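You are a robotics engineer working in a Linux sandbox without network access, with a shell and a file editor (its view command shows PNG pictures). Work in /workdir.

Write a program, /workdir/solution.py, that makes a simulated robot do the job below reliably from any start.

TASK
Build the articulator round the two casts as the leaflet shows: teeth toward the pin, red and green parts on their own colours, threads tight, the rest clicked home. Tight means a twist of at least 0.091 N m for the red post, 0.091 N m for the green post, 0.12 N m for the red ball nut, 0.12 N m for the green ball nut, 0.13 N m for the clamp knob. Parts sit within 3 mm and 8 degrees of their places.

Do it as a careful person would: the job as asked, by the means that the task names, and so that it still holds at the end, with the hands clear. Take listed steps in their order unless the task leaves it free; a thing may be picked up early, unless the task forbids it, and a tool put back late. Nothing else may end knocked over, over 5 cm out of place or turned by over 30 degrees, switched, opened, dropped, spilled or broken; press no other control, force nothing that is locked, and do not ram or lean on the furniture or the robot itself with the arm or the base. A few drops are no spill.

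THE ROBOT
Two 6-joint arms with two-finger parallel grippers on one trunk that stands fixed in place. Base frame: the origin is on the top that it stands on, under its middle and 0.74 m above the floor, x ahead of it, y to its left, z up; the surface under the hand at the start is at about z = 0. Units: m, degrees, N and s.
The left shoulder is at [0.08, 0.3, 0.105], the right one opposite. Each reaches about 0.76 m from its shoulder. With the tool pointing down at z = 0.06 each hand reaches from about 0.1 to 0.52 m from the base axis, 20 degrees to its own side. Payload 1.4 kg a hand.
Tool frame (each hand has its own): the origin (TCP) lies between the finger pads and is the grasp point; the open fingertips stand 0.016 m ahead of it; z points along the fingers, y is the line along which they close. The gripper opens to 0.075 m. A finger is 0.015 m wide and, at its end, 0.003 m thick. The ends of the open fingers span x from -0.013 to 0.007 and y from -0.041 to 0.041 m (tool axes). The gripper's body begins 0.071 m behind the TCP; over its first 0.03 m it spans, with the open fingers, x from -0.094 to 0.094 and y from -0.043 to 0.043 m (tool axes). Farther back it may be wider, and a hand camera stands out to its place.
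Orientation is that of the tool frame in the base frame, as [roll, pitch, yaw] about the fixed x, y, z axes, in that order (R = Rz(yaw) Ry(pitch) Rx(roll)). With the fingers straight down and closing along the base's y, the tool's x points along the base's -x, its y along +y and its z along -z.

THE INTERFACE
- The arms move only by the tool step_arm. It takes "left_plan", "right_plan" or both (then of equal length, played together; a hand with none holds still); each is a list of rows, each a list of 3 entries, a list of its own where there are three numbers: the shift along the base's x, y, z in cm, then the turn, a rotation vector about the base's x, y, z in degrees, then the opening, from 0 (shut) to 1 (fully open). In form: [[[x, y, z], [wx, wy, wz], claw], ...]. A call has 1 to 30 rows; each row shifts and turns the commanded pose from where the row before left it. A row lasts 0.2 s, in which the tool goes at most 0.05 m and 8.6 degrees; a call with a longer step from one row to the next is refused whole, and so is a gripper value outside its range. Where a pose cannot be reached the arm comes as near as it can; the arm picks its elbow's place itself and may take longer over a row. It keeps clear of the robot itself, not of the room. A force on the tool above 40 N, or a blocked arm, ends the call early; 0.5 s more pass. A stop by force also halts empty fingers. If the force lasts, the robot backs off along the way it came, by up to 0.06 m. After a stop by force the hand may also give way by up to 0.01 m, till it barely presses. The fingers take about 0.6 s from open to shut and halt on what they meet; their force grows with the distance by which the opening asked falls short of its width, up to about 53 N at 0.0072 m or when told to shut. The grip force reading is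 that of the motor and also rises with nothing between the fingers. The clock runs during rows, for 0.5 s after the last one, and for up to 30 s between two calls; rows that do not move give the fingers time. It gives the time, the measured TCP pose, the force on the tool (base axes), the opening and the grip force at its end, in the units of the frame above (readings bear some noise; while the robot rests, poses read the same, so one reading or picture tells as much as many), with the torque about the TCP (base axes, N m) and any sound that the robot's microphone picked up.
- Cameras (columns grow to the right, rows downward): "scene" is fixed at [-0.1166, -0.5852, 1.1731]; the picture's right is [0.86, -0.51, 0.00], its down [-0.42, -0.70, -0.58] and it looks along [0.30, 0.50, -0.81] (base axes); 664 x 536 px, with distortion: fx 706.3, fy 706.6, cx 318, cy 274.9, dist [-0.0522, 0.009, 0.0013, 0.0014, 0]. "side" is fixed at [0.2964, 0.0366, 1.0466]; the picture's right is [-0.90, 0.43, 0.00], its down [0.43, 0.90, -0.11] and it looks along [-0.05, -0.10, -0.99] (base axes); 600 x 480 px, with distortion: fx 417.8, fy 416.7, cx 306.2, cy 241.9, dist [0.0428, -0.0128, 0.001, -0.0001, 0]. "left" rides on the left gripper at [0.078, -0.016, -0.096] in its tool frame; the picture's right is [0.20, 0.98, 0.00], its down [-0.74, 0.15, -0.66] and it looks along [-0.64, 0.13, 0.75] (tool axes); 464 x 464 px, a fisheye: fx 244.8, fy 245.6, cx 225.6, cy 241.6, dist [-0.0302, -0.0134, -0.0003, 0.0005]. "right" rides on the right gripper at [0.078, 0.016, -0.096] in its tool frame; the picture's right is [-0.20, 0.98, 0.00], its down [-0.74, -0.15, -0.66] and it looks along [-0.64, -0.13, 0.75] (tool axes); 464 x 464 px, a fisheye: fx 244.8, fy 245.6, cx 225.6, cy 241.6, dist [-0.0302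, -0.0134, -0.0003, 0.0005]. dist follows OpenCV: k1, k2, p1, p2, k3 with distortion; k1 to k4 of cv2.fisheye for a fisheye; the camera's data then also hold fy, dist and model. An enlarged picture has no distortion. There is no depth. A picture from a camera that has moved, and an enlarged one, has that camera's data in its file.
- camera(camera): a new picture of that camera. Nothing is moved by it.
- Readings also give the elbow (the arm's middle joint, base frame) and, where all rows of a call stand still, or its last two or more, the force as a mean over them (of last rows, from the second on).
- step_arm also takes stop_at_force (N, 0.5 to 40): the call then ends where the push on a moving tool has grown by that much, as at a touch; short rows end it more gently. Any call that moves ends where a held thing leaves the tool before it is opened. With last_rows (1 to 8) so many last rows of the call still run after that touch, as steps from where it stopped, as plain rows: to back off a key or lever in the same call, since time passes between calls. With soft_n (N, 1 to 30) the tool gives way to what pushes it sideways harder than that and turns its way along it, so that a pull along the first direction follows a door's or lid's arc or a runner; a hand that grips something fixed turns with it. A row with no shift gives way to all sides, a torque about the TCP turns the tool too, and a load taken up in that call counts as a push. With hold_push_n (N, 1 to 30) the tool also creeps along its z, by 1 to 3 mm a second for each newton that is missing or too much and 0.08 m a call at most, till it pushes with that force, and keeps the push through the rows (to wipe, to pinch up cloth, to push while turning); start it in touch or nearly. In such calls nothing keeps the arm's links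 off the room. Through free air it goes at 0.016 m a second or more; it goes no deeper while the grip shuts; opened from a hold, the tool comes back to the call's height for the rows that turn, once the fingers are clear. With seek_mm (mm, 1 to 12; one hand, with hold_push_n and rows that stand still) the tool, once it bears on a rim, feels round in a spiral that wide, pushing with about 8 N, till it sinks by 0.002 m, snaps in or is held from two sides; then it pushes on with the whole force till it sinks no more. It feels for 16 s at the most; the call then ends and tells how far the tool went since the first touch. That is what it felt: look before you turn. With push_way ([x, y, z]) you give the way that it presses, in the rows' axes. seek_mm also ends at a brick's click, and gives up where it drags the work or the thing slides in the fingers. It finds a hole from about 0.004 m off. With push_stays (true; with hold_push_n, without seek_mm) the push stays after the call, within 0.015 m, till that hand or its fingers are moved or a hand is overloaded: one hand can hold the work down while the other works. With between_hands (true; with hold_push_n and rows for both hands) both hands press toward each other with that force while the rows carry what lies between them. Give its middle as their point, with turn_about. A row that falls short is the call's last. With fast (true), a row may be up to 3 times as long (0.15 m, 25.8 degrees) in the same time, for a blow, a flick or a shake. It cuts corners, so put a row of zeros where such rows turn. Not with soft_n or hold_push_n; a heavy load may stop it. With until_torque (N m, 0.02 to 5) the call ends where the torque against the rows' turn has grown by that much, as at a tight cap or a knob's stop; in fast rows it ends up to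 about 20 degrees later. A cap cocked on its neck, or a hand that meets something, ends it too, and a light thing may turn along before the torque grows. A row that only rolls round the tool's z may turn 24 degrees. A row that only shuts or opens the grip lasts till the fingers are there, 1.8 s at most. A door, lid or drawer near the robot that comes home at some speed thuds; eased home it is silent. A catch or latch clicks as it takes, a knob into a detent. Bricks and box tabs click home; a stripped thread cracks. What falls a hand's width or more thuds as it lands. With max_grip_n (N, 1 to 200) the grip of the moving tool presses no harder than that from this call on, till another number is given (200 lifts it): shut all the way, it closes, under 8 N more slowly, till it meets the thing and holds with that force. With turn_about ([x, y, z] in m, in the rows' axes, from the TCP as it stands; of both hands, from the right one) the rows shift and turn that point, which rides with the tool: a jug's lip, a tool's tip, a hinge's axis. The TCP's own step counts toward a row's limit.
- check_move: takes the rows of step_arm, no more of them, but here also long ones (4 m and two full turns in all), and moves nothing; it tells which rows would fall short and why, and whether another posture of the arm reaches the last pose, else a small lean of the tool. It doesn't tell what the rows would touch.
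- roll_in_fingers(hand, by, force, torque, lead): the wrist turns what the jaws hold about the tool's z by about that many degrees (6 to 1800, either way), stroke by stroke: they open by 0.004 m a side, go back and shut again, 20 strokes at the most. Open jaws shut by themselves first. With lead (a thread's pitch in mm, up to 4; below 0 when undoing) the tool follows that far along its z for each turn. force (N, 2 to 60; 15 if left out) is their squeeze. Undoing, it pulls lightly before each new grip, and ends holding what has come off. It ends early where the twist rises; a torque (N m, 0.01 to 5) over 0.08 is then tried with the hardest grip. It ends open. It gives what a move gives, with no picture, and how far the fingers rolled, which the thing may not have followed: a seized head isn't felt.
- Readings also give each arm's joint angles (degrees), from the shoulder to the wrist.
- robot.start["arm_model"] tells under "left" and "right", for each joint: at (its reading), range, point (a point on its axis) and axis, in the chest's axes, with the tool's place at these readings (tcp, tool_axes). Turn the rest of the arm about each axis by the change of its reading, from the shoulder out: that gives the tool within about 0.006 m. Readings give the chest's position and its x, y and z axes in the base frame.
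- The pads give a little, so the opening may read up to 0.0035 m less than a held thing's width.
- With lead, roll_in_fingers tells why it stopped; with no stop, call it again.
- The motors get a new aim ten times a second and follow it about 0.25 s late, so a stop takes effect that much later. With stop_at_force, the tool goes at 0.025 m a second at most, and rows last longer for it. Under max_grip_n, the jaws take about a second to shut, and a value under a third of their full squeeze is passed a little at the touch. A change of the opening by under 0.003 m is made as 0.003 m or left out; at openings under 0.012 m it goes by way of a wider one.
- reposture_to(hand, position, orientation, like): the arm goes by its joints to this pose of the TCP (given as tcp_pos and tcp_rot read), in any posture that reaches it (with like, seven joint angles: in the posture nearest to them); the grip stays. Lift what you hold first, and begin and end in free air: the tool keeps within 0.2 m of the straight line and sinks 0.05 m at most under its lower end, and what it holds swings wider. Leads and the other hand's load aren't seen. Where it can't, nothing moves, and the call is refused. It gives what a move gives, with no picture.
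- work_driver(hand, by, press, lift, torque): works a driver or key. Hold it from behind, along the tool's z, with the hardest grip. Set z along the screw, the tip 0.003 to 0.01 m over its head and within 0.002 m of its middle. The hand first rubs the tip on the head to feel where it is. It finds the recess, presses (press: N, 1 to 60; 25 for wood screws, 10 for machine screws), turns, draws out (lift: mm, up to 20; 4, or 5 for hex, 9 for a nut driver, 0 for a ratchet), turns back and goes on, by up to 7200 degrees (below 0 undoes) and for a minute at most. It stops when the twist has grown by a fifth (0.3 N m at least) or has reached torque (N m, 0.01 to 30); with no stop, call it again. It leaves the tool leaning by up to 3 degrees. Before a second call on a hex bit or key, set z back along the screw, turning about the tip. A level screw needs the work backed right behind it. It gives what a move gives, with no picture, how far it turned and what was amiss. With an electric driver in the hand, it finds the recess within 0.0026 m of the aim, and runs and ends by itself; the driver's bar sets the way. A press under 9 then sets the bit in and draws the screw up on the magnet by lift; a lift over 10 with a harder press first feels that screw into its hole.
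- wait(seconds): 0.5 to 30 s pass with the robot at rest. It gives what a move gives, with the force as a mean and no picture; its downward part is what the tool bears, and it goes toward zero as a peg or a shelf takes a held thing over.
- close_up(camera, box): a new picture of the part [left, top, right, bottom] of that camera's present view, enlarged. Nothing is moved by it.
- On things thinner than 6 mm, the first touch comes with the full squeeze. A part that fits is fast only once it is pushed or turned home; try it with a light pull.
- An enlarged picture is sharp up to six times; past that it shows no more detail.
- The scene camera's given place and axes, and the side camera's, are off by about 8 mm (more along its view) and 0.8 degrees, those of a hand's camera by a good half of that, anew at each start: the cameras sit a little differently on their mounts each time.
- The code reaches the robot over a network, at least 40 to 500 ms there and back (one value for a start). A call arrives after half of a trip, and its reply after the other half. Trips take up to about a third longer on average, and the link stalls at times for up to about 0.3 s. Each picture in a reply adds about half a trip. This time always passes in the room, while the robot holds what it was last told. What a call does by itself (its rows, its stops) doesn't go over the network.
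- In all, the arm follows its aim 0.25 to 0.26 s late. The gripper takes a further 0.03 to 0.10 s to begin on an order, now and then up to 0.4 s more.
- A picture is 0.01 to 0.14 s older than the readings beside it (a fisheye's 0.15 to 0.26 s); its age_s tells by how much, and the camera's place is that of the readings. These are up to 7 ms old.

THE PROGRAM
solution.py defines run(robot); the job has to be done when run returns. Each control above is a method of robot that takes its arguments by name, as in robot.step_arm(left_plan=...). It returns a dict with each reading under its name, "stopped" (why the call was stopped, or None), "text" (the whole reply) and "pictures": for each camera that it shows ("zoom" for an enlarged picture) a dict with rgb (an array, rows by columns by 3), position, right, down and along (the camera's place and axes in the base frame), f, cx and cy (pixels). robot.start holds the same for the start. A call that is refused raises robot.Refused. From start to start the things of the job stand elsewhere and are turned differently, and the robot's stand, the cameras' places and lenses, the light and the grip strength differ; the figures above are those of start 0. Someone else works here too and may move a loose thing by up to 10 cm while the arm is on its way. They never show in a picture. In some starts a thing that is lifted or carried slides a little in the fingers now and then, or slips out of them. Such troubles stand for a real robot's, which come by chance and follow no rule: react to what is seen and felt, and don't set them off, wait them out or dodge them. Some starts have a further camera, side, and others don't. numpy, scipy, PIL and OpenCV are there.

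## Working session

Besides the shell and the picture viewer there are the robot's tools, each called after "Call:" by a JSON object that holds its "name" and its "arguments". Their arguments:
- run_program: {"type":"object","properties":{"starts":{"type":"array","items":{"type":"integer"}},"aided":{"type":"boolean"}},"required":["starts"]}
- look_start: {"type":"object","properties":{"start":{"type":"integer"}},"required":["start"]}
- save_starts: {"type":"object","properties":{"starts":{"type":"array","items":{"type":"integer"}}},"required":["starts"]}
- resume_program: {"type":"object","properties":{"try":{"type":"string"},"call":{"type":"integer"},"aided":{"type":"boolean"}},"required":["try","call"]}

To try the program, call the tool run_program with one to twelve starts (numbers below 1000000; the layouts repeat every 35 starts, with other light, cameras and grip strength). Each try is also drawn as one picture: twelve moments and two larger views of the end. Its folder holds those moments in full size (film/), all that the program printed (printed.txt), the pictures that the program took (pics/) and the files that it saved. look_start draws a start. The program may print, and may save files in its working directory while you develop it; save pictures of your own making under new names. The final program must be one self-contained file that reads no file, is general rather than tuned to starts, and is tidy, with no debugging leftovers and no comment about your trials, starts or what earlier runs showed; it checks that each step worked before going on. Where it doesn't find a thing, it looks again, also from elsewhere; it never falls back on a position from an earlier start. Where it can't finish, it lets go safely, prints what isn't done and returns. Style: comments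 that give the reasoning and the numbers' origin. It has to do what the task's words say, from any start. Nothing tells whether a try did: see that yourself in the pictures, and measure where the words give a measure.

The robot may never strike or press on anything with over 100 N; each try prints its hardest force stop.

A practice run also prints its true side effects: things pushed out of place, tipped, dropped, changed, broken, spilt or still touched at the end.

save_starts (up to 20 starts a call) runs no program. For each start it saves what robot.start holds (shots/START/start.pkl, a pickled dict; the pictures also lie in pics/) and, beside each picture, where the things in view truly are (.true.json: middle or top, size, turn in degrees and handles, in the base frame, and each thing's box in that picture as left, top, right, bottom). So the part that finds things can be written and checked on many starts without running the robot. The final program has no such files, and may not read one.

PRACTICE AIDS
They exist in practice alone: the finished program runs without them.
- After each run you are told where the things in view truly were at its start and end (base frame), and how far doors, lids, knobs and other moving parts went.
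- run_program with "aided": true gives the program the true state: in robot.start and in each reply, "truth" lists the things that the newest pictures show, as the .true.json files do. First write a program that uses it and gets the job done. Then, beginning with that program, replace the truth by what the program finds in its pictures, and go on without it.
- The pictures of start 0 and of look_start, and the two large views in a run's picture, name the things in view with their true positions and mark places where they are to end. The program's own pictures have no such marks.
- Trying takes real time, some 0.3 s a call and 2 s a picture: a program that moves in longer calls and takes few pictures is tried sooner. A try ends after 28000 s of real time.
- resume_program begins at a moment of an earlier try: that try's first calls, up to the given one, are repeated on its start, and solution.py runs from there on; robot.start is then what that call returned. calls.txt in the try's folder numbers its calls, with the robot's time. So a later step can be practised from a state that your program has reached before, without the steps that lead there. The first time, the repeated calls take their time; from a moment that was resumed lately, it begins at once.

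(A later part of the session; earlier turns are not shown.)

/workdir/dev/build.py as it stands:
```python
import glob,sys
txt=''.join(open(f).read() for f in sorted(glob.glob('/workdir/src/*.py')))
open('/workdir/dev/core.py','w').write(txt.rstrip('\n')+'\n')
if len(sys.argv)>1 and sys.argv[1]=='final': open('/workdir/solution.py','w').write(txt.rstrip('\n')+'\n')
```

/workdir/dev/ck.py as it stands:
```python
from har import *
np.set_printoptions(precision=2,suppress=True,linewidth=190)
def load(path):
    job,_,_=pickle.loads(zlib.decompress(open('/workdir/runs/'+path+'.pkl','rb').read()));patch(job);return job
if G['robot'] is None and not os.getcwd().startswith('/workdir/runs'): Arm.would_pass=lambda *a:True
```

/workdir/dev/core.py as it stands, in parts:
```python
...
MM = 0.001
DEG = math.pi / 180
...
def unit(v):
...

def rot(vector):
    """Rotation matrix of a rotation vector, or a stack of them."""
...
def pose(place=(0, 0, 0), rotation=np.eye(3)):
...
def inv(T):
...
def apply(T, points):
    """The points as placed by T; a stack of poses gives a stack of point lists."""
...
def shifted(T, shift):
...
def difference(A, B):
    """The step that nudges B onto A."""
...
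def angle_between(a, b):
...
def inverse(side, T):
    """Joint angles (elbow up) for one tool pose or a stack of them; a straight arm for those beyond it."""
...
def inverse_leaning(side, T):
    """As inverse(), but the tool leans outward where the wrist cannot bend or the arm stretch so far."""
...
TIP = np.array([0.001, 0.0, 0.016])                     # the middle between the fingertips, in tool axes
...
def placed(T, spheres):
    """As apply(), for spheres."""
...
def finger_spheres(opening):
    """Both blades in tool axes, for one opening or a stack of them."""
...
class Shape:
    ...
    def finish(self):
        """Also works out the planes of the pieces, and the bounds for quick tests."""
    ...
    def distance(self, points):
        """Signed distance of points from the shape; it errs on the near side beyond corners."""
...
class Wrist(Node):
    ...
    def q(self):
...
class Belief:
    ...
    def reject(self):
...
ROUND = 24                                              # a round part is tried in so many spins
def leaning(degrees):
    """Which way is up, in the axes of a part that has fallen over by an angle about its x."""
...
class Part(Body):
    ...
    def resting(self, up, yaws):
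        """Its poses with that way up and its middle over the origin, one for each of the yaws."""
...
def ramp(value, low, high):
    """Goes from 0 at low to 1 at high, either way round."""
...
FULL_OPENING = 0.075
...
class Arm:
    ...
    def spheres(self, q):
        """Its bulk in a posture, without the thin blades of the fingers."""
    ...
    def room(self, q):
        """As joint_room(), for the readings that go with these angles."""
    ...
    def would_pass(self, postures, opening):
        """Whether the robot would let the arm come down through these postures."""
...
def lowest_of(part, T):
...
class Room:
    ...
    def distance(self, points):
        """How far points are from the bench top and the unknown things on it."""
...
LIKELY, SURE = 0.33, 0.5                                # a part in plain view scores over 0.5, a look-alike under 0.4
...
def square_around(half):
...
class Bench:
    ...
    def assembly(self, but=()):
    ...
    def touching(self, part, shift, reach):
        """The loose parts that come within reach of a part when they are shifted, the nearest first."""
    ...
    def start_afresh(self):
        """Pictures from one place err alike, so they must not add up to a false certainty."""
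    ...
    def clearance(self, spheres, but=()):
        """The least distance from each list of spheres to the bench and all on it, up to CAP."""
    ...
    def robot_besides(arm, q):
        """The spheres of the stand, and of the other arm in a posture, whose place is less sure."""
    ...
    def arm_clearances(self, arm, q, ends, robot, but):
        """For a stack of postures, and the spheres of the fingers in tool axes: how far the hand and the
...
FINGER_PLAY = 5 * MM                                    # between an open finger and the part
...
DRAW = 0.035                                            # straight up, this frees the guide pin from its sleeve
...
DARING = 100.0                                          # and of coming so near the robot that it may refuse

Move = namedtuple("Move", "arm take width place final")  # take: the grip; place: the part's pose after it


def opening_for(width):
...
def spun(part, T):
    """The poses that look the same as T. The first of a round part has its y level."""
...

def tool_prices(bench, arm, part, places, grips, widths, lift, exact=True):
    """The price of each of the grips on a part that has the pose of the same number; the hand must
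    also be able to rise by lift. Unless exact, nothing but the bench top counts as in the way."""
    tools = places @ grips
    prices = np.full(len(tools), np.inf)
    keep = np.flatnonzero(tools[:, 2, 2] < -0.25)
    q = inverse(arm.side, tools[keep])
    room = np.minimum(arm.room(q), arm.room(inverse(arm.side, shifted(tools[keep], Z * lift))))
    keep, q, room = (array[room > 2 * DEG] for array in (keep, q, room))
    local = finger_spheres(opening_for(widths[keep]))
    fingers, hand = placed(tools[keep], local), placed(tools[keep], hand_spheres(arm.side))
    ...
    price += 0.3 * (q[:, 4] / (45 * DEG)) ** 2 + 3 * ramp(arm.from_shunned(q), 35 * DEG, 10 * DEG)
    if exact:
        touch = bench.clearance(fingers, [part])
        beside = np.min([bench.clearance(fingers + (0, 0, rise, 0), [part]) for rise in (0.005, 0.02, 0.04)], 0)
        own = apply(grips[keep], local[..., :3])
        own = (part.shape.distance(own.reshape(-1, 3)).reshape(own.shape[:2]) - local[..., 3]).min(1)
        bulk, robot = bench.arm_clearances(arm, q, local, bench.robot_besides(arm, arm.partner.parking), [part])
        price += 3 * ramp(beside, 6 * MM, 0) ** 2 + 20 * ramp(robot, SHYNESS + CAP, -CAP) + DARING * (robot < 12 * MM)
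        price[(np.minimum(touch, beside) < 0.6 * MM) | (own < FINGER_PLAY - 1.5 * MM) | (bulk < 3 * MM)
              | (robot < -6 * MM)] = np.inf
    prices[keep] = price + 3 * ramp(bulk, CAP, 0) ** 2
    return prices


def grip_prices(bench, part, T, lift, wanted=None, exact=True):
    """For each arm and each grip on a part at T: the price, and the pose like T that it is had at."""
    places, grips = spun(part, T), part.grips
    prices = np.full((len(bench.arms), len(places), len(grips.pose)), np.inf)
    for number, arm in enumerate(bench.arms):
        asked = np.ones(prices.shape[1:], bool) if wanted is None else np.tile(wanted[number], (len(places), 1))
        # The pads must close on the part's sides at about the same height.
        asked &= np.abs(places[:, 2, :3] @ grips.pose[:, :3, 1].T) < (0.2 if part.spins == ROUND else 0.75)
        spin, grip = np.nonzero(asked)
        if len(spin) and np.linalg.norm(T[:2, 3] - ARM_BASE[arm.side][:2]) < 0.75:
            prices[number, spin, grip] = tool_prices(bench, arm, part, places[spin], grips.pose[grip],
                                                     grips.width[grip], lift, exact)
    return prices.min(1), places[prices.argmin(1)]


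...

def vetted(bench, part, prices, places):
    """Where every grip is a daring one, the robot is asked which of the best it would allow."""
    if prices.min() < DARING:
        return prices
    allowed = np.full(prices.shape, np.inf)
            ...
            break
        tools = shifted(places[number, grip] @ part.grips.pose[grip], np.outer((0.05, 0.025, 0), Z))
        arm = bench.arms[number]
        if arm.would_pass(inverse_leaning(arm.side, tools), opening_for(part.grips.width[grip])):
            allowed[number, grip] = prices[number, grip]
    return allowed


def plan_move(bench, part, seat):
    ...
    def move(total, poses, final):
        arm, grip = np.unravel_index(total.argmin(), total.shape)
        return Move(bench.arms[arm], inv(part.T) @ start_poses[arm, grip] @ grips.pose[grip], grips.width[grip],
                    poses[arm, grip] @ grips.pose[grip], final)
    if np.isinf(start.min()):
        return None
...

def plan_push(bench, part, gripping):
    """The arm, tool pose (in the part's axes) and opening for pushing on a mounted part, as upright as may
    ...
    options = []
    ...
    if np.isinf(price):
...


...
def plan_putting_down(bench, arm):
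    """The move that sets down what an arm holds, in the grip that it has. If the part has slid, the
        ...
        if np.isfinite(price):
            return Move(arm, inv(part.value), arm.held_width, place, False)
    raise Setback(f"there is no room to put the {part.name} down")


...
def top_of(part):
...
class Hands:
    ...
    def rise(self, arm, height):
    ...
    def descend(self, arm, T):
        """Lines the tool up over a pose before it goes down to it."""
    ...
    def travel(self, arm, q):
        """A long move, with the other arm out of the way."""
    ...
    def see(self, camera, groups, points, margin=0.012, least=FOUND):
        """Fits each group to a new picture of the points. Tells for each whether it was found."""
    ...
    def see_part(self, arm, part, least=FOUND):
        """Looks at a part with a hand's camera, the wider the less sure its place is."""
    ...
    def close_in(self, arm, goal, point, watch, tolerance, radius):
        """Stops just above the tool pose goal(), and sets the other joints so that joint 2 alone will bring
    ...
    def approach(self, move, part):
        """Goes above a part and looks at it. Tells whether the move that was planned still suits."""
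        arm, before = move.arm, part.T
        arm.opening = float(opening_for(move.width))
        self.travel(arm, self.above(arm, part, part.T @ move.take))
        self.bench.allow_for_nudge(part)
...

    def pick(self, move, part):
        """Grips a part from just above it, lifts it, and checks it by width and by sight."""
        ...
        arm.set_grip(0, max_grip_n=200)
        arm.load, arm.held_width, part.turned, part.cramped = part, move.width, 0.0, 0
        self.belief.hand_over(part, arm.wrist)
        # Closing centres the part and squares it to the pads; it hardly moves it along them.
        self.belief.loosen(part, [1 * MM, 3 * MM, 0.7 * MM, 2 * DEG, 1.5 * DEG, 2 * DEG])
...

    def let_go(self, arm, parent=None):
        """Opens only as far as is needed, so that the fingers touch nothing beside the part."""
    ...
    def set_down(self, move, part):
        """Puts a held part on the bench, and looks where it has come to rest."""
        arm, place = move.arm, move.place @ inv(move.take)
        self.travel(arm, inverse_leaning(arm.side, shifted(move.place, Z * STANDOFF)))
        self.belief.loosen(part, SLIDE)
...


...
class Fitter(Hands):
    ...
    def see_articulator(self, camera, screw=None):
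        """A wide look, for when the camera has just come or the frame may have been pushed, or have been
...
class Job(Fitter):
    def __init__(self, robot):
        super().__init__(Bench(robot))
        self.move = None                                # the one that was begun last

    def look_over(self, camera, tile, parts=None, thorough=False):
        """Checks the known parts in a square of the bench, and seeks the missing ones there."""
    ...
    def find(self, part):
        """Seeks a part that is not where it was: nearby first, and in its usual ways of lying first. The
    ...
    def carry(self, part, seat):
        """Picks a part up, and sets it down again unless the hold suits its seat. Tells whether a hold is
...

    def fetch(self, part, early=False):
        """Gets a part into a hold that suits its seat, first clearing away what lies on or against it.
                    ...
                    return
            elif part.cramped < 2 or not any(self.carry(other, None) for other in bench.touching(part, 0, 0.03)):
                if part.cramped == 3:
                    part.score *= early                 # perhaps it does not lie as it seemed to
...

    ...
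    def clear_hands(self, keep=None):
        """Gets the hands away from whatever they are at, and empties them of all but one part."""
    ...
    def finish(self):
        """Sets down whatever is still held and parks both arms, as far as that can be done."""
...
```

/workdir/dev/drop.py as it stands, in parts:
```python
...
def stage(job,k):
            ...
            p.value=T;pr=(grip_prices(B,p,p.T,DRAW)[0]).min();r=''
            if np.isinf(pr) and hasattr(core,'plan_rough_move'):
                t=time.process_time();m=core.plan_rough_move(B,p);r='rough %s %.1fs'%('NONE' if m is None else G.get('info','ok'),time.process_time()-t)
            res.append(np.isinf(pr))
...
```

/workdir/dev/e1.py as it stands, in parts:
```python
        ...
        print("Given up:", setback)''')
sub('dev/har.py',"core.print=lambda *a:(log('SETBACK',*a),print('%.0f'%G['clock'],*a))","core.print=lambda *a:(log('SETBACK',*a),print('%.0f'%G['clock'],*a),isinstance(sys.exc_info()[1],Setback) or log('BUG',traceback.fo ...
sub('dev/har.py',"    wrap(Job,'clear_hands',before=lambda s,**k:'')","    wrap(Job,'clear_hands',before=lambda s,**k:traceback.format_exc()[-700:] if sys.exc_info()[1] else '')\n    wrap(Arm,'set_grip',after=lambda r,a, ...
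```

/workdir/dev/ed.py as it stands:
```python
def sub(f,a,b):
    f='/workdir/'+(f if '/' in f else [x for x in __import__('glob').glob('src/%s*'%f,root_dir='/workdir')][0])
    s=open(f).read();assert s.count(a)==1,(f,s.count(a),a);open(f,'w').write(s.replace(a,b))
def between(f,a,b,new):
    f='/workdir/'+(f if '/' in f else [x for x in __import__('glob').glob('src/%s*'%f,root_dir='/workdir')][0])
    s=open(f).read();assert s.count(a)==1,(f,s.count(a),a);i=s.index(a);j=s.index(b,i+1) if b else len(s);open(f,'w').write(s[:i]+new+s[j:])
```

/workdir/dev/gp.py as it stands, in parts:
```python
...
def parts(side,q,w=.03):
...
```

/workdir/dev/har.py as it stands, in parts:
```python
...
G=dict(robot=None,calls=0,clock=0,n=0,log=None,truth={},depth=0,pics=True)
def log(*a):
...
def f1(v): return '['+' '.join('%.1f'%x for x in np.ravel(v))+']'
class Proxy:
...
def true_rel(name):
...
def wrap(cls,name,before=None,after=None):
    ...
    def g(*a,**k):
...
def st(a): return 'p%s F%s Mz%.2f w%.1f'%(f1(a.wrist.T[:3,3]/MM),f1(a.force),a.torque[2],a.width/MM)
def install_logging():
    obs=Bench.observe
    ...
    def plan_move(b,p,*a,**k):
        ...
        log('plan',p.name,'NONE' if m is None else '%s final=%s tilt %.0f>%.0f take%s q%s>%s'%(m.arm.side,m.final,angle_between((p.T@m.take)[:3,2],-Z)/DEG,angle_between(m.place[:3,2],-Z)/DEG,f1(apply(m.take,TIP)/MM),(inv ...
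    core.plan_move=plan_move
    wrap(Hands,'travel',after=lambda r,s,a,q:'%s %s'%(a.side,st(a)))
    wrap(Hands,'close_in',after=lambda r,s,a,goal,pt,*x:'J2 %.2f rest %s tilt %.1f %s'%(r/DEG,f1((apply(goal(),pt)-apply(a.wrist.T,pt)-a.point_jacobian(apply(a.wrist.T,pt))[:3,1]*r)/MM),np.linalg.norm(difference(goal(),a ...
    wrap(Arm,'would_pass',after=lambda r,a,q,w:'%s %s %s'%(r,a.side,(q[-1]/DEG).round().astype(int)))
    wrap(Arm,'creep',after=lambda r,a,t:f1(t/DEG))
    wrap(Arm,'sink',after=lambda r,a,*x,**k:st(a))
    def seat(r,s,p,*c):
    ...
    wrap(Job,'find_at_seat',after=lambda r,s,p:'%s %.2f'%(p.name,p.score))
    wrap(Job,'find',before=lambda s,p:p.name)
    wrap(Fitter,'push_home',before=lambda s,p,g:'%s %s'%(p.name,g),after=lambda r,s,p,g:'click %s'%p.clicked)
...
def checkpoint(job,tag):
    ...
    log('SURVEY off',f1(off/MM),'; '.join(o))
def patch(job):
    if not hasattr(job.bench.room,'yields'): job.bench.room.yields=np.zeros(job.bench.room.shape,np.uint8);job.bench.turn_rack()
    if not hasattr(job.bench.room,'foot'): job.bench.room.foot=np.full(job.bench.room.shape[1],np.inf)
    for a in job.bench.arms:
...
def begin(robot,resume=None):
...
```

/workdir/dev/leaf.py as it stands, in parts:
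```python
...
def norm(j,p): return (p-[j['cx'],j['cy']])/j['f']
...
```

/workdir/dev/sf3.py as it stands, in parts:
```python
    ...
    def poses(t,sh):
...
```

View /workdir/tmp/m.png

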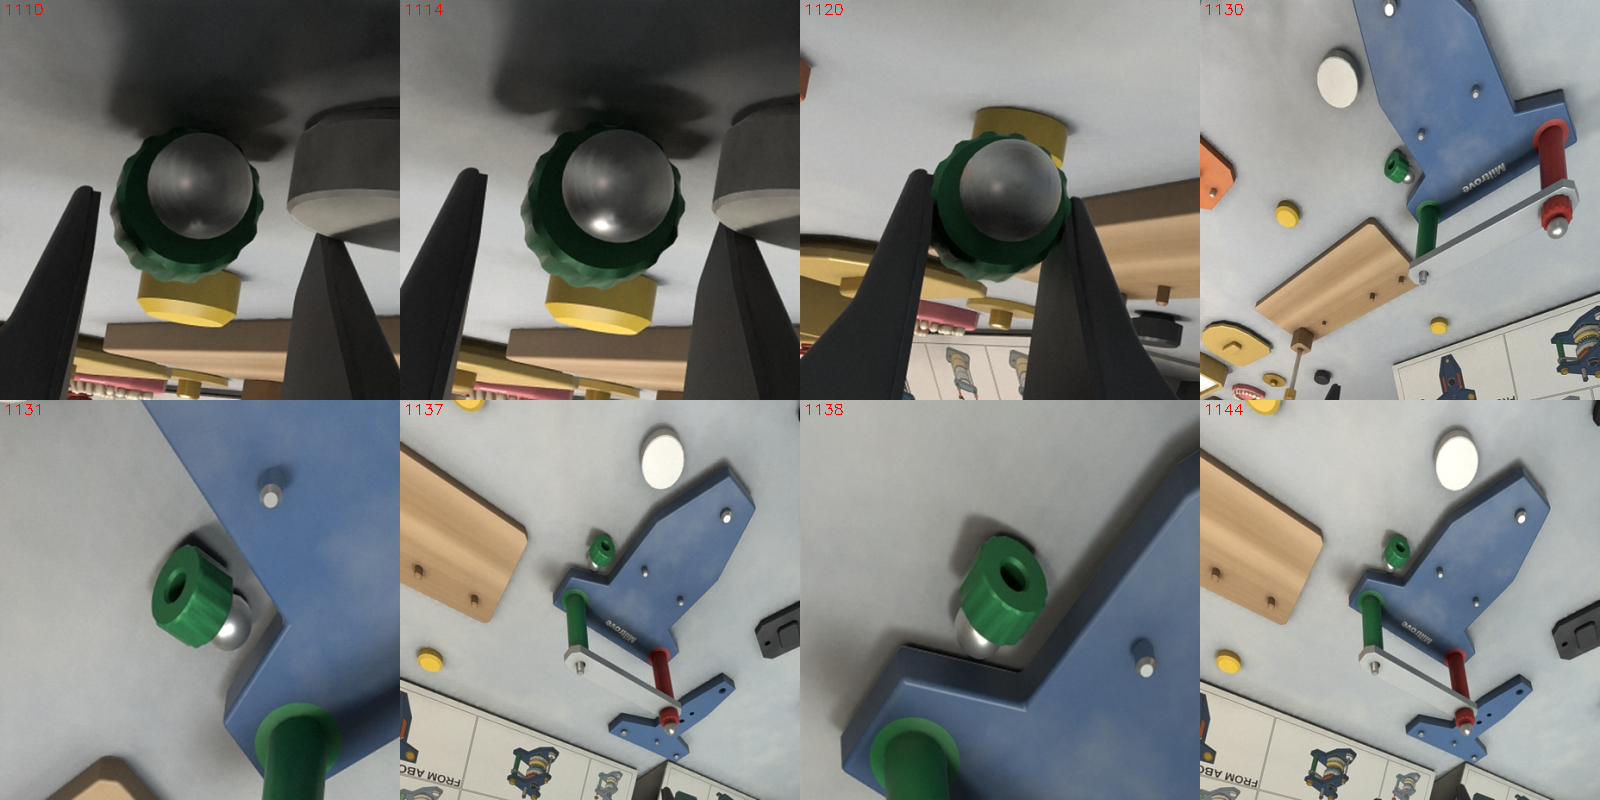

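```bash
cd /workdir; cp -r src tmp/src_040; cat > tmp/e2.py <<'EOF'
import sys;sys.path.insert(0,'/workdir/dev')
from ed import *
sub('66','''Move = namedtuple("Move", "arm take width place final")  # take: the grip; place: the part's pose after it
''','''# take: the tool's pose, in the part's axes, as the fingers shut from opening to width; held: the same once
# they have. place: the tool's pose for letting go, which is at the part's seat if the move is final.
Move = namedtuple("Move", "arm take opening width held place final")
''')
sub('66','''def tool_prices(bench, arm, part, places, grips, widths, lift, exact=True):
    """The price of each of the grips on a part that has the pose of the same number; the hand must
    also be able to rise by lift. Unless exact, nothing but the bench top counts as in the way."""''',
'''def level_grips(part, places):
    """For each of a part's poses, which of its grips have both pads at about the same height."""
    return np.abs(places[:, 2, :3] @ part.grips.pose[:, :3, 1].T) < (0.2 if part.spins == ROUND else 0.75)


def tool_prices(bench, arm, part, places, grips, widths, lift, exact=True, play=FINGER_PLAY):
    """The price of each of the grips on a part that has the pose of the same number; the hand must
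    also be able to rise by lift. Unless exact, nothing but the bench top counts as in the way."""''')
sub('66','''        price[(np.minimum(touch, beside) < 0.6 * MM) | (own < FINGER_PLAY - 1.5 * MM) | (bulk < 3 * MM)
              | (robot < -6 * MM)] = np.inf
''','''        price += 6 * ramp(own, FINGER_PLAY - 1.5 * MM, -1.5 * MM) ** 2
        price[(np.minimum(touch, beside) < 0.6 * MM) | (own < play - 1.5 * MM) | (bulk < 3 * MM) | (robot < -6 * MM)] = np.inf
''')
sub('66','''        asked = np.ones(prices.shape[1:], bool) if wanted is None else np.tile(wanted[number], (len(places), 1))
        # The pads must close on the part's sides at about the same height.
        asked &= np.abs(places[:, 2, :3] @ grips.pose[:, :3, 1].T) < (0.2 if part.spins == ROUND else 0.75)
        spin, grip = np.nonzero(asked)
''','')
sub('66','''    prices = np.full((len(bench.arms), len(places), len(grips.pose)), np.inf)
''','''    prices = np.full((len(bench.arms), len(places), len(grips.pose)), np.inf)
    spin, grip = np.nonzero(level_grips(part, places))
''')
sub('66','def grip_prices(bench, part, T, lift, wanted=None, exact=True):','def grip_prices(bench, part, T, lift, exact=True):')
sub('66','''def vetted(bench, part, prices, places):''','''def allowed_to(arm, T, opening):
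    """Whether the robot would let a hand come straight down to a pose."""
    return arm.would_pass(inverse_leaning(arm.side, shifted(T, np.outer((0.05, 0.025, 0), Z))), opening)


def vetted(bench, part, prices, places):''')
sub('66','''        tools = shifted(places[number, grip] @ part.grips.pose[grip], np.outer((0.05, 0.025, 0), Z))
        arm = bench.arms[number]
        if arm.would_pass(inverse_leaning(arm.side, tools), opening_for(part.grips.width[grip])):
''','''        if allowed_to(bench.arms[number], places[number, grip] @ part.grips.pose[grip], opening_for(part.grips.width[grip])):
''')
sub('66','''        return Move(bench.arms[arm], inv(part.T) @ start_poses[arm, grip] @ grips.pose[grip], grips.width[grip],
                    poses[arm, grip] @ grips.pose[grip], final)
''','''        take, width = inv(part.T) @ start_poses[arm, grip] @ grips.pose[grip], grips.width[grip]
        return Move(bench.arms[arm], take, opening_for(width), width, take, poses[arm, grip] @ grips.pose[grip], final)
''')
sub('66','''            return Move(arm, inv(part.value), arm.held_width, place, False)
''','''            return Move(arm, inv(part.value), arm.opening, arm.held_width, inv(part.value), place, False)
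''')
sub('66','''def plan_push(bench, part, gripping):''','''def raking_grips(part, square, widths, ways):
    """Tool poses and openings that stray from square grips (base axes) in four ways, each from -1 to 1:
    how they lean across the line of closing, are skewed about the vertical, are open and are off centre."""
    lean, skew, wide, aside = ways.T
    openings = np.minimum(widths + 2 * MM + (FULL_OPENING - widths) * ((1 + wide) / 2) ** 2, FULL_OPENING)
    # The higher fingertip may be 3.5 mm up and still catch the part's side; skewed by up to 35 degrees,
    # the part is turned between the pads rather than pushed out of them.
    lean, skew = lean * np.minimum(7 * MM / openings, 18 * DEG), skew * 35 * DEG
    axes = rot(np.outer(skew, Z)) @ square[:, :3, :3] @ rot(np.outer(lean, X))
    tips = apply(square, TIP[None])[:, 0] + unit(axes[:, :, 1] * (1, 1, 0)) * (aside * (openings - widths) / 2)[:, None]
    return pose(tips - axes @ TIP, axes), openings


def plan_raking(bench, part, seed):
    """Where no square grip has room, as in a corner or at the foot of an arm, the fingers may come askew,
    off centre and with no play: as they shut they rake the part into one of its grips. This is the best
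    of some thousand such moves, drawn at random and then varied; or None."""
    random, places, options = np.random.default_rng(seed), spun(part, part.T), []
    spin, grip = np.nonzero(level_grips(part, places) & (places[:, 2, :3] @ part.grips.pose[:, :3, 2].T < -0.3))
    squares, widths = places[spin] @ part.grips.pose[grip], part.grips.width[grip]
    for arm in bench.arms if len(spin) else ():
        which, ways = random.integers(len(spin), size=4000), random.uniform(-1, 1, (4000, 4))
        for spread in (0.3, 0.15, 0.0):
            tools, openings = raking_grips(part, squares[which], widths[which], ways)
            prices = tool_prices(bench, arm, part, np.tile(part.T, (len(tools), 1, 1)), inv(part.T) @ tools,
                                 openings - 2 * FINGER_PLAY, DRAW, play=0.0)
            prices += part.grips.price[grip[which]] + ways ** 2 @ (1, 3, 0, 1)
            for k in np.flatnonzero(np.isfinite(prices)):       # nothing else may get between the fingers
                shutting = placed(tools[k], finger_spheres(np.linspace(openings[k], widths[which[k]], 4)))
                prices[k] += np.inf if bench.clearance(shutting, [part]).min() < 0 else 0
            best = np.argsort(prices)[:min(20, np.isfinite(prices).sum())]
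            options += [(prices[k], Move(arm, inv(part.T) @ tools[k], openings[k], widths[which[k]],
                                         inv(part.T) @ squares[which[k]], None, False)) for k in best]
            if not len(best):
                break
            which = np.repeat(which[best], 25)
            ways = random.normal(np.repeat(ways[best], 25, 0), spread).clip(-1, 1)
    for price, move in sorted(options, key=lambda option: option[0])[:40]:
        if price < DARING or allowed_to(move.arm, part.T @ move.take, move.opening):
            return move
    return None


def plan_push(bench, part, gripping):''')
sub('70','''        arm.opening = float(opening_for(move.width))
''','''        arm.opening = float(move.opening)
''')
sub('70','''        arm.load, arm.held_width, part.turned, part.cramped = part, move.width, 0.0, 0
''','''        arm.load, arm.held_width, part.turned, part.cramped = part, move.width, 0.0, 0
        part.value = part.T @ move.take @ inv(move.held)
''')
sub('70','''        arm, place = move.arm, move.place @ inv(move.take)
''','''        arm, place = move.arm, move.place @ inv(move.held)
''')
sub('80','''    def fetch(self, part, early=False):''','''    def rake(self, part):
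        """Gets a part out of a tight place and sets it down where there is room. Tells whether it could try."""
        bench, seed = self.bench, next(self.seeds)
        for _ in range(2):                              # the second plan goes by a near look at the gaps round it
            move = plan_raking(bench, part, seed)
            if move is None:
                return False
            self.move = move
            self.approach(move, part)
            bench.start_afresh()
            self.see(move.arm.camera, [bench.assembly([part]), [part]], part.T[:3, 3] + square_around(0.045))
        # With no play to spare, the fingers are lined up before they come beside the part too.
        over = Z * (top_of(part) - apply(part.T @ move.take, TIP)[2])
        self.close_in(move.arm, lambda: shifted(part.T @ move.take, over), TIP, lambda: self.see_part(move.arm, part),
                      0.9 * MM, 0.01)
        self.pick(move, part)
        self.set_down(plan_putting_down(bench, move.arm), part)
        return True

    def fetch(self, part, early=False):''')
sub('80','''            elif part.cramped < 2 or not any(self.carry(other, None) for other in bench.touching(part, 0, 0.03)):
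''','''            elif part.cramped < 2 or not (any(self.carry(other, None) for other in bench.touching(part, 0, 0.03))
                                          or self.rake(part)):
''')
sub('80','''        self.move = None                                # the one that was begun last
''','''        self.move = None                                # the one that was begun last
        self.seeds = itertools.count()                  # so that a random search goes another way each time
''')
EOF
python3 tmp/e2.py; python3 dev/build.py; grep -n "wanted" src/*; cd dev; python3 - <<'EOF'
import sys;sys.path.insert(0,'/workdir/dev')
from ed import *
sub('dev/har.py',"def patch(job):\n","def patch(job):\n    if not hasattr(job,'seeds'): job.seeds=itertools.count()\n")
sub('dev/har.py',"    core.plan_move=plan_move\n","""    core.plan_move=plan_move
    prk=core.plan_raking
    def plan_raking(b,p,seed):
        t=time.process_time();m=prk(b,p,seed);log('plan_raking',p.name,rake_info(b,p,m),'%.1fs'%(time.process_time()-t));return m
    core.plan_raking=plan_raking
""")
sub('dev/har.py',"def install_logging():","""def rake_info(B,p,m):
    if m is None: return 'NONE'
    T=p.T@m.take;q=inverse(m.arm.side,T);loc=finger_spheres(m.opening);d=difference(T,p.T@m.held)
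    th,ro=B.arm_clearances(m.arm,q[None],loc[None],B.robot_besides(m.arm,m.arm.partner.parking),[p])
    own=(p.shape.distance(apply(m.take,loc[:,:3]))-loc[:,3]).min()
    return '%s tilt %.0f open %.0f/%.0f shift %.1f rot %s own %.1f touch %.1f things %.0f robot %.0f tipz %.1f q%s'%(m.arm.side,angle_between(T[:3,2],-Z)/DEG,m.opening/MM,m.width/MM,np.linalg.norm(apply(T,TIP)-apply(p.T@m.held,TIP))/MM,f1(d[3:]/DEG),own/MM,B.clearance(placed(T,loc)[None],[p])[0]/MM,th[0]/MM,ro[0]/MM,apply(T,TIP)[2]/MM,(q/DEG).round().astype(int))
def install_logging():""")
s=open('drop.py').read()
s=s.replace("hasattr(core,'plan_rough_move')","1").replace("m=core.plan_rough_move(B,p);r='rough %s %.1fs'%('NONE' if m is None else G.get('info','ok'),","m=core.plan_raking(B,p,0);r='rake %s %.1fs'%(rake_info(B,p,m),")
open('drop.py','w').write(s)
EOF
cat > rk.py <<'EOF'
from ck import *
from drop import stage
for ck,k in (('030_start11',14),('037_start42',6),('032_start17',10),('037_start61',8),('037_start67',7)):
    job=load(ck+'/ck_01');B=job.bench;p=B.parts[k]
    for seed in range(2):
        t=time.process_time();m=plan_raking(B,p,seed);print(ck,p.name,rake_info(B,p,m),'%.1fs'%(time.process_time()-t),flush=True)
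job=load('031_start2/ck_01');B=job.bench;stage(job,5);p=B.parts[5]
for up in (90,108):
  for yaw in (160,200):
    T=p.resting(leaning(up),[yaw*DEG])[0];p.value=B.frame.T@shifted(T,(0.051,0.017,0));p.value[2,3]-=lowest_of(p,p.T)
    print(up,yaw,'axis',(inv(B.frame.T)@p.T)[:3,2],'gap %.1f'%(B.frame.shape.distance(apply(inv(B.frame.T)@p.T,p.shape.spheres[:,:3])).min()/MM),grip_prices(B,p,p.T,DRAW)[0].min(),rake_info(B,p,plan_raking(B,p,0)))
EOF
(python3 rk.py > ../tmp/d1.txt 2>&1 & python3 drop.py 031_start2/ck_01 5,14,15 14 > ../tmp/d2.txt 2>&1; wait); cat ../tmp/d1.txt ../tmp/d2.txt
```

```text
src/44_camera.py:49:        # that fits inside the corners of the rectangle that is wanted.
030_start11 support pin right tilt 15 open 75/12 shift 22.0 rot [1.0 2.1 -30.6] own 2.7 touch 2.5 things 20 robot 12 tipz 5.5 q[  5 -14 145  60   8 -43] 1.1s
030_start11 support pin right tilt 24 open 30/12 shift 4.7 rot [0.6 5.6 11.5] own 1.9 touch 1.7 things 4 robot 13 tipz 5.6 q[-55  -4 143  63  -9  34] 0.9s
037_start42 black plate left tilt 16 open 75/58 shift 2.5 rot [1.7 0.8 13.1] own 4.2 touch 1.4 things 20 robot 16 tipz 4.3 q[ 10  -9 143  61   4 -21] 0.7s
037_start42 black plate left tilt 23 open 75/65 shift 1.8 rot [-0.6 -0.8 -18.3] own 2.0 touch 1.8 things 20 robot 14 tipz 4.3 q[ 21  -3 142  62   9 -21] 0.7s
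032_start17 orange plate right tilt 8 open 70/65 shift 0.3 rot [0.0 0.1 4.7] own 1.9 touch 3.2 things 20 robot 12 tipz 4.1 q[ 98 -21 145  49   3  21] 1.6s
032_start17 orange plate right tilt 15 open 75/65 shift 0.6 rot [-0.0 -0.2 5.7] own 4.1 touch 2.4 things 20 robot 9 tipz 4.1 q[102 -29 150  46   7  23] 1.5s
037_start61 lower cast left tilt 31 open 75/59 shift 2.8 rot [-0.6 0.2 -28.6] own 4.2 touch 0.9 things 20 robot -3 tipz 4.4 q[ -8   4 140  64 -11  22] 1.0s
037_start61 lower cast left tilt 8 open 75/59 shift 1.5 rot [0.1 -0.0 -29.7] own 3.2 touch 5.4 things 20 robot 5 tipz 6.3 q[ -1 -21 147  60  -4  33] 1.0s
037_start67 pin table right tilt 22 open 39/28 shift 0.3 rot [-2.2 0.5 9.0] own 5.3 touch 1.2 things 20 robot 5 tipz 4.4 q[ 13  -6 144  64  -5  19] 0.6s
037_start67 pin table right tilt 15 open 69/28 shift 12.6 rot [-1.6 0.2 18.8] own 7.7 touch 1.5 things 20 robot 8 tipz 4.3 q[ 24 -13 146  62  -3  21] 0.6s
90 160 axis [-0.34 -0.94  0.  ] gap 1.2 inf right tilt 23 open 22/18 shift 0.7 rot [16.4 -5.8 2.9] own 1.0 touch 0.7 things 20 robot 121 tipz 7.4 q[  62   12  123   25   11 -102]
90 200 axis [ 0.34 -0.94  0.  ] gap 2.6 inf left tilt 31 open 22/18 shift 1.4 rot [6.7 2.9 8.8] own 0.2 touch 0.7 things 15 robot 122 tipz 7.5 q[-68  39  87  66 -29  80]
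108 160 axis [-0.33 -0.89 -0.31] gap 1.5 inf right tilt 34 open 28/18 shift 2.5 rot [7.8 -1.9 14.9] own 1.9 touch 1.0 things 20 robot 106 tipz 8.5 q[ 56  13 117  25  24  56]
108 200 axis [ 0.33 -0.89 -0.31] gap 1.9 inf left tilt 28 open 20/18 shift 0.2 rot [11.0 4.7 9.1] own 0.8 touch 0.6 things 20 robot 122 tipz 8.4 q[-67  42  81  73 -24  82]
   green ball nut [ 38. -74.   9.] up 108 rake left tilt 3 open 57/18 shift 7.5 rot [0.8 0.6 11.5] own 11.6 touch 1.2 things 20 robot 72 tipz 2.1 q[-70  19 107  55  -2  69] 3.3s
   green ball nut [-16.  23.  24.] up 108 rake left tilt 43 open 27/18 shift 0.5 rot [2.6 -6.4 8.9] own 3.3 touch 1.4 things 15 robot 97 tipz 22.7 q[-40  -9 143   5   9  20] 3.4s
   green ball nut [-9. 54. 24.] up 108 rake left tilt 11 open 56/18 shift 1.3 rot [-0.1 0.7 -17.3] own 13.4 touch 4.2 things 11 robot 122 tipz 19.4 q[-42  25  94  54   8  45] 1.5s
   green ball nut [ 6. 61. 28.] up 0 rake left tilt 8 open 43/18 shift 4.5 rot [0.3 -1.4 -14.3] own 7.9 touch 1.5 things 9 robot 122 tipz 17.4 q[-44  27  91  55   4  41] 1.8s
   green ball nut [12. 66. 28.] up 0 rake NONE 1.6s
   green ball nut [-19.  68.  25.] up 90 rake left tilt 8 open 75/18 shift 6.1 rot [-1.3 -0.4 -18.2] own 20.6 touch 3.2 things 10 robot 122 tipz 19.7 q[-29  37  77  71   6 -36] 2.4s
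green ball nut no grip 6 of 14
   support pin [ 41. -31.   8.] up 90 rake left tilt 2 open 60/40 shift 6.7 rot [-0.4 -2.4 -2.0] own 3.0 touch 2.3 things 5 robot 122 tipz 3.8 q[-62  26  97  55  -2  39] 1.2s
   support pin [ 16. -46.  22.] up 90 rake left tilt 15 open 64/13 shift 1.7 rot [0.6 1.0 14.2] own 20.4 touch 3.3 things 14 robot 111 tipz 18.6 q[-68  32  88  71 -10  44] 4.0s
   support pin [-9. 54. 22.] up 90 rake NONE 3.0s
   support pin [ 6. 61. 36.] up 0 rake NONE 1.9s
   support pin [12. 66. 36.] up 0 rake NONE 2.0s
   support pin [-69.  35.   8.] up 90 rake left tilt 30 open 73/40 shift 2.4 rot [-0.1 0.3 -32.9] own 13.9 touch 1.0 things 9 robot 120 tipz 4.2 q[ -11    6  135   30   29 -109] 1.0s
   support pin [-0. 51. 22.] up 90 rake NONE 2.8s
   support pin [-40.  43.  36.] up 0 rake NONE 2.4s
support pin no grip 8 of 14
   joint cap [49.  1. 12.] up 90 rake right tilt 33 open 26/22 shift 0.6 rot [8.1 -9.3 -32.9] own 1.4 touch 4.4 things 12 robot 121 tipz 11.3 q[ 34  13 128  21 -27 104] 3.4s
   joint cap [-24.  85.  12.] up 90 rake left tilt 23 open 52/22 shift 12.3 rot [2.1 2.2 2.4] own 3.0 touch 0.8 things 14 robot 121 tipz 11.3 q[-21  43  75  73  20 -67] 2.6s
   joint cap [-9. 54. 27.] up 38 rake NONE 1.9s
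   joint cap [ 6. 61. 25.] up 142 rake NONE 1.6s
   joint cap [12. 66. 25.] up 142 rake NONE 1.7s
   joint cap [-19.  68.  21.] up 0 rake NONE 1.9s
   joint cap [-23.  81.   7.] up 0 rake NONE 0.2s
   joint cap [-4. 67. 21.] up 180 rake NONE 2.0s
   joint cap [47. 11. 12.] up 90 rake right tilt 33 open 28/22 shift 0.9 rot [4.1 -11.6 -0.5] own 2.2 touch 3.9 things 14 robot 121 tipz 11.3 q[ 35  12 130  17 -25 111] 2.6s
joint cap no grip 9 of 14
```

```bash
cd /workdir; cp solution.py tmp/solution_040.py; python3 - <<'EOF'
import sys;sys.path.insert(0,'/workdir/dev')
from ed import *
sub('dev/har.py',"    wrap(Job,'find',before","    wrap(Job,'rake',before=lambda s,p:p.name,after=lambda r,s,p:'%s at %s'%(r,f1(apply(p.T,p.shape.middle)/MM)))\n    wrap(Job,'find',before")
EOF
cat > solution.py <<'EOF'
import sys; sys.path.insert(0,'/workdir/dev')
from har import *
def tries(job,p,n=4):
    for a in range(n):
        try:
            if a: job.clear_hands()
            if p.score<LIKELY: job.find(p)
            r=job.rake(p);print('%.0f'%G['clock'],p.name,'raked',r,'try',a);log('RAKED',r);return
        except Exception as e:
            job.belief.reject();print('%.0f'%G['clock'],p.name,repr(e));log('SETBACK',traceback.format_exc()[-400:])
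def drop_at(job,p,xy,yaw):
    B=job.bench
    if p.score<LIKELY: job.find(p)
    for _ in range(3):
        m=plan_move(B,p,None);job.move=m
        if job.approach(m,p): break
    job.pick(m,p);arm=m.arm
    T=B.frame.T@shifted(p.resting(leaning(90),[yaw*DEG])[0],(xy[0]*MM,xy[1]*MM,0.013))
    pl=spun(p,T);g=np.tile(inv(p.value),(len(pl),1,1))
    pr=tool_prices(B,arm,p,pl,g,np.full(len(pl),arm.held_width),DRAW,False);tool=pl[pr.argmin()]@g[0]
    tool=shifted(tool,Z*(0.021-apply(tool,TIP)[2]))
    job.travel(arm,inverse_leaning(arm.side,shifted(tool,Z*0.03)));job.see_articulator(arm.camera)
    job.descend(arm,tool);job.let_go(arm);job.rise(arm,0.04);p.score=0;job.find(p)
    log('DROPPED',f1(apply(inv(B.frame.T)@p.T,p.shape.middle)/MM),'normal price',grip_prices(B,p,p.T,DRAW)[0].min());true_rel(p.name)
def run(robot):
    s=int(os.getcwd().split('start')[-1]);job=begin(robot);P=job.bench.parts;checkpoint(job,'01')
    if s in(107,105):
        p=P[5] if s==107 else P[14]
        for xy,yaw in (((50,18),175),((-49,15),200),((48,-10),10)) if s==107 else (((46,5),180),((-52,22),70),((47,-10),0)):
            try: drop_at(job,p,xy,yaw)
            except Exception as e: print('drop',repr(e));log(traceback.format_exc());job.finish();continue
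            tries(job,p)
    else: tries(job,P[{116:14,151:14,42:6,17:10,61:8,67:7}[s]])
    job.finish()
EOF
python3 -c "import solution"
```

```text
(no output)
```

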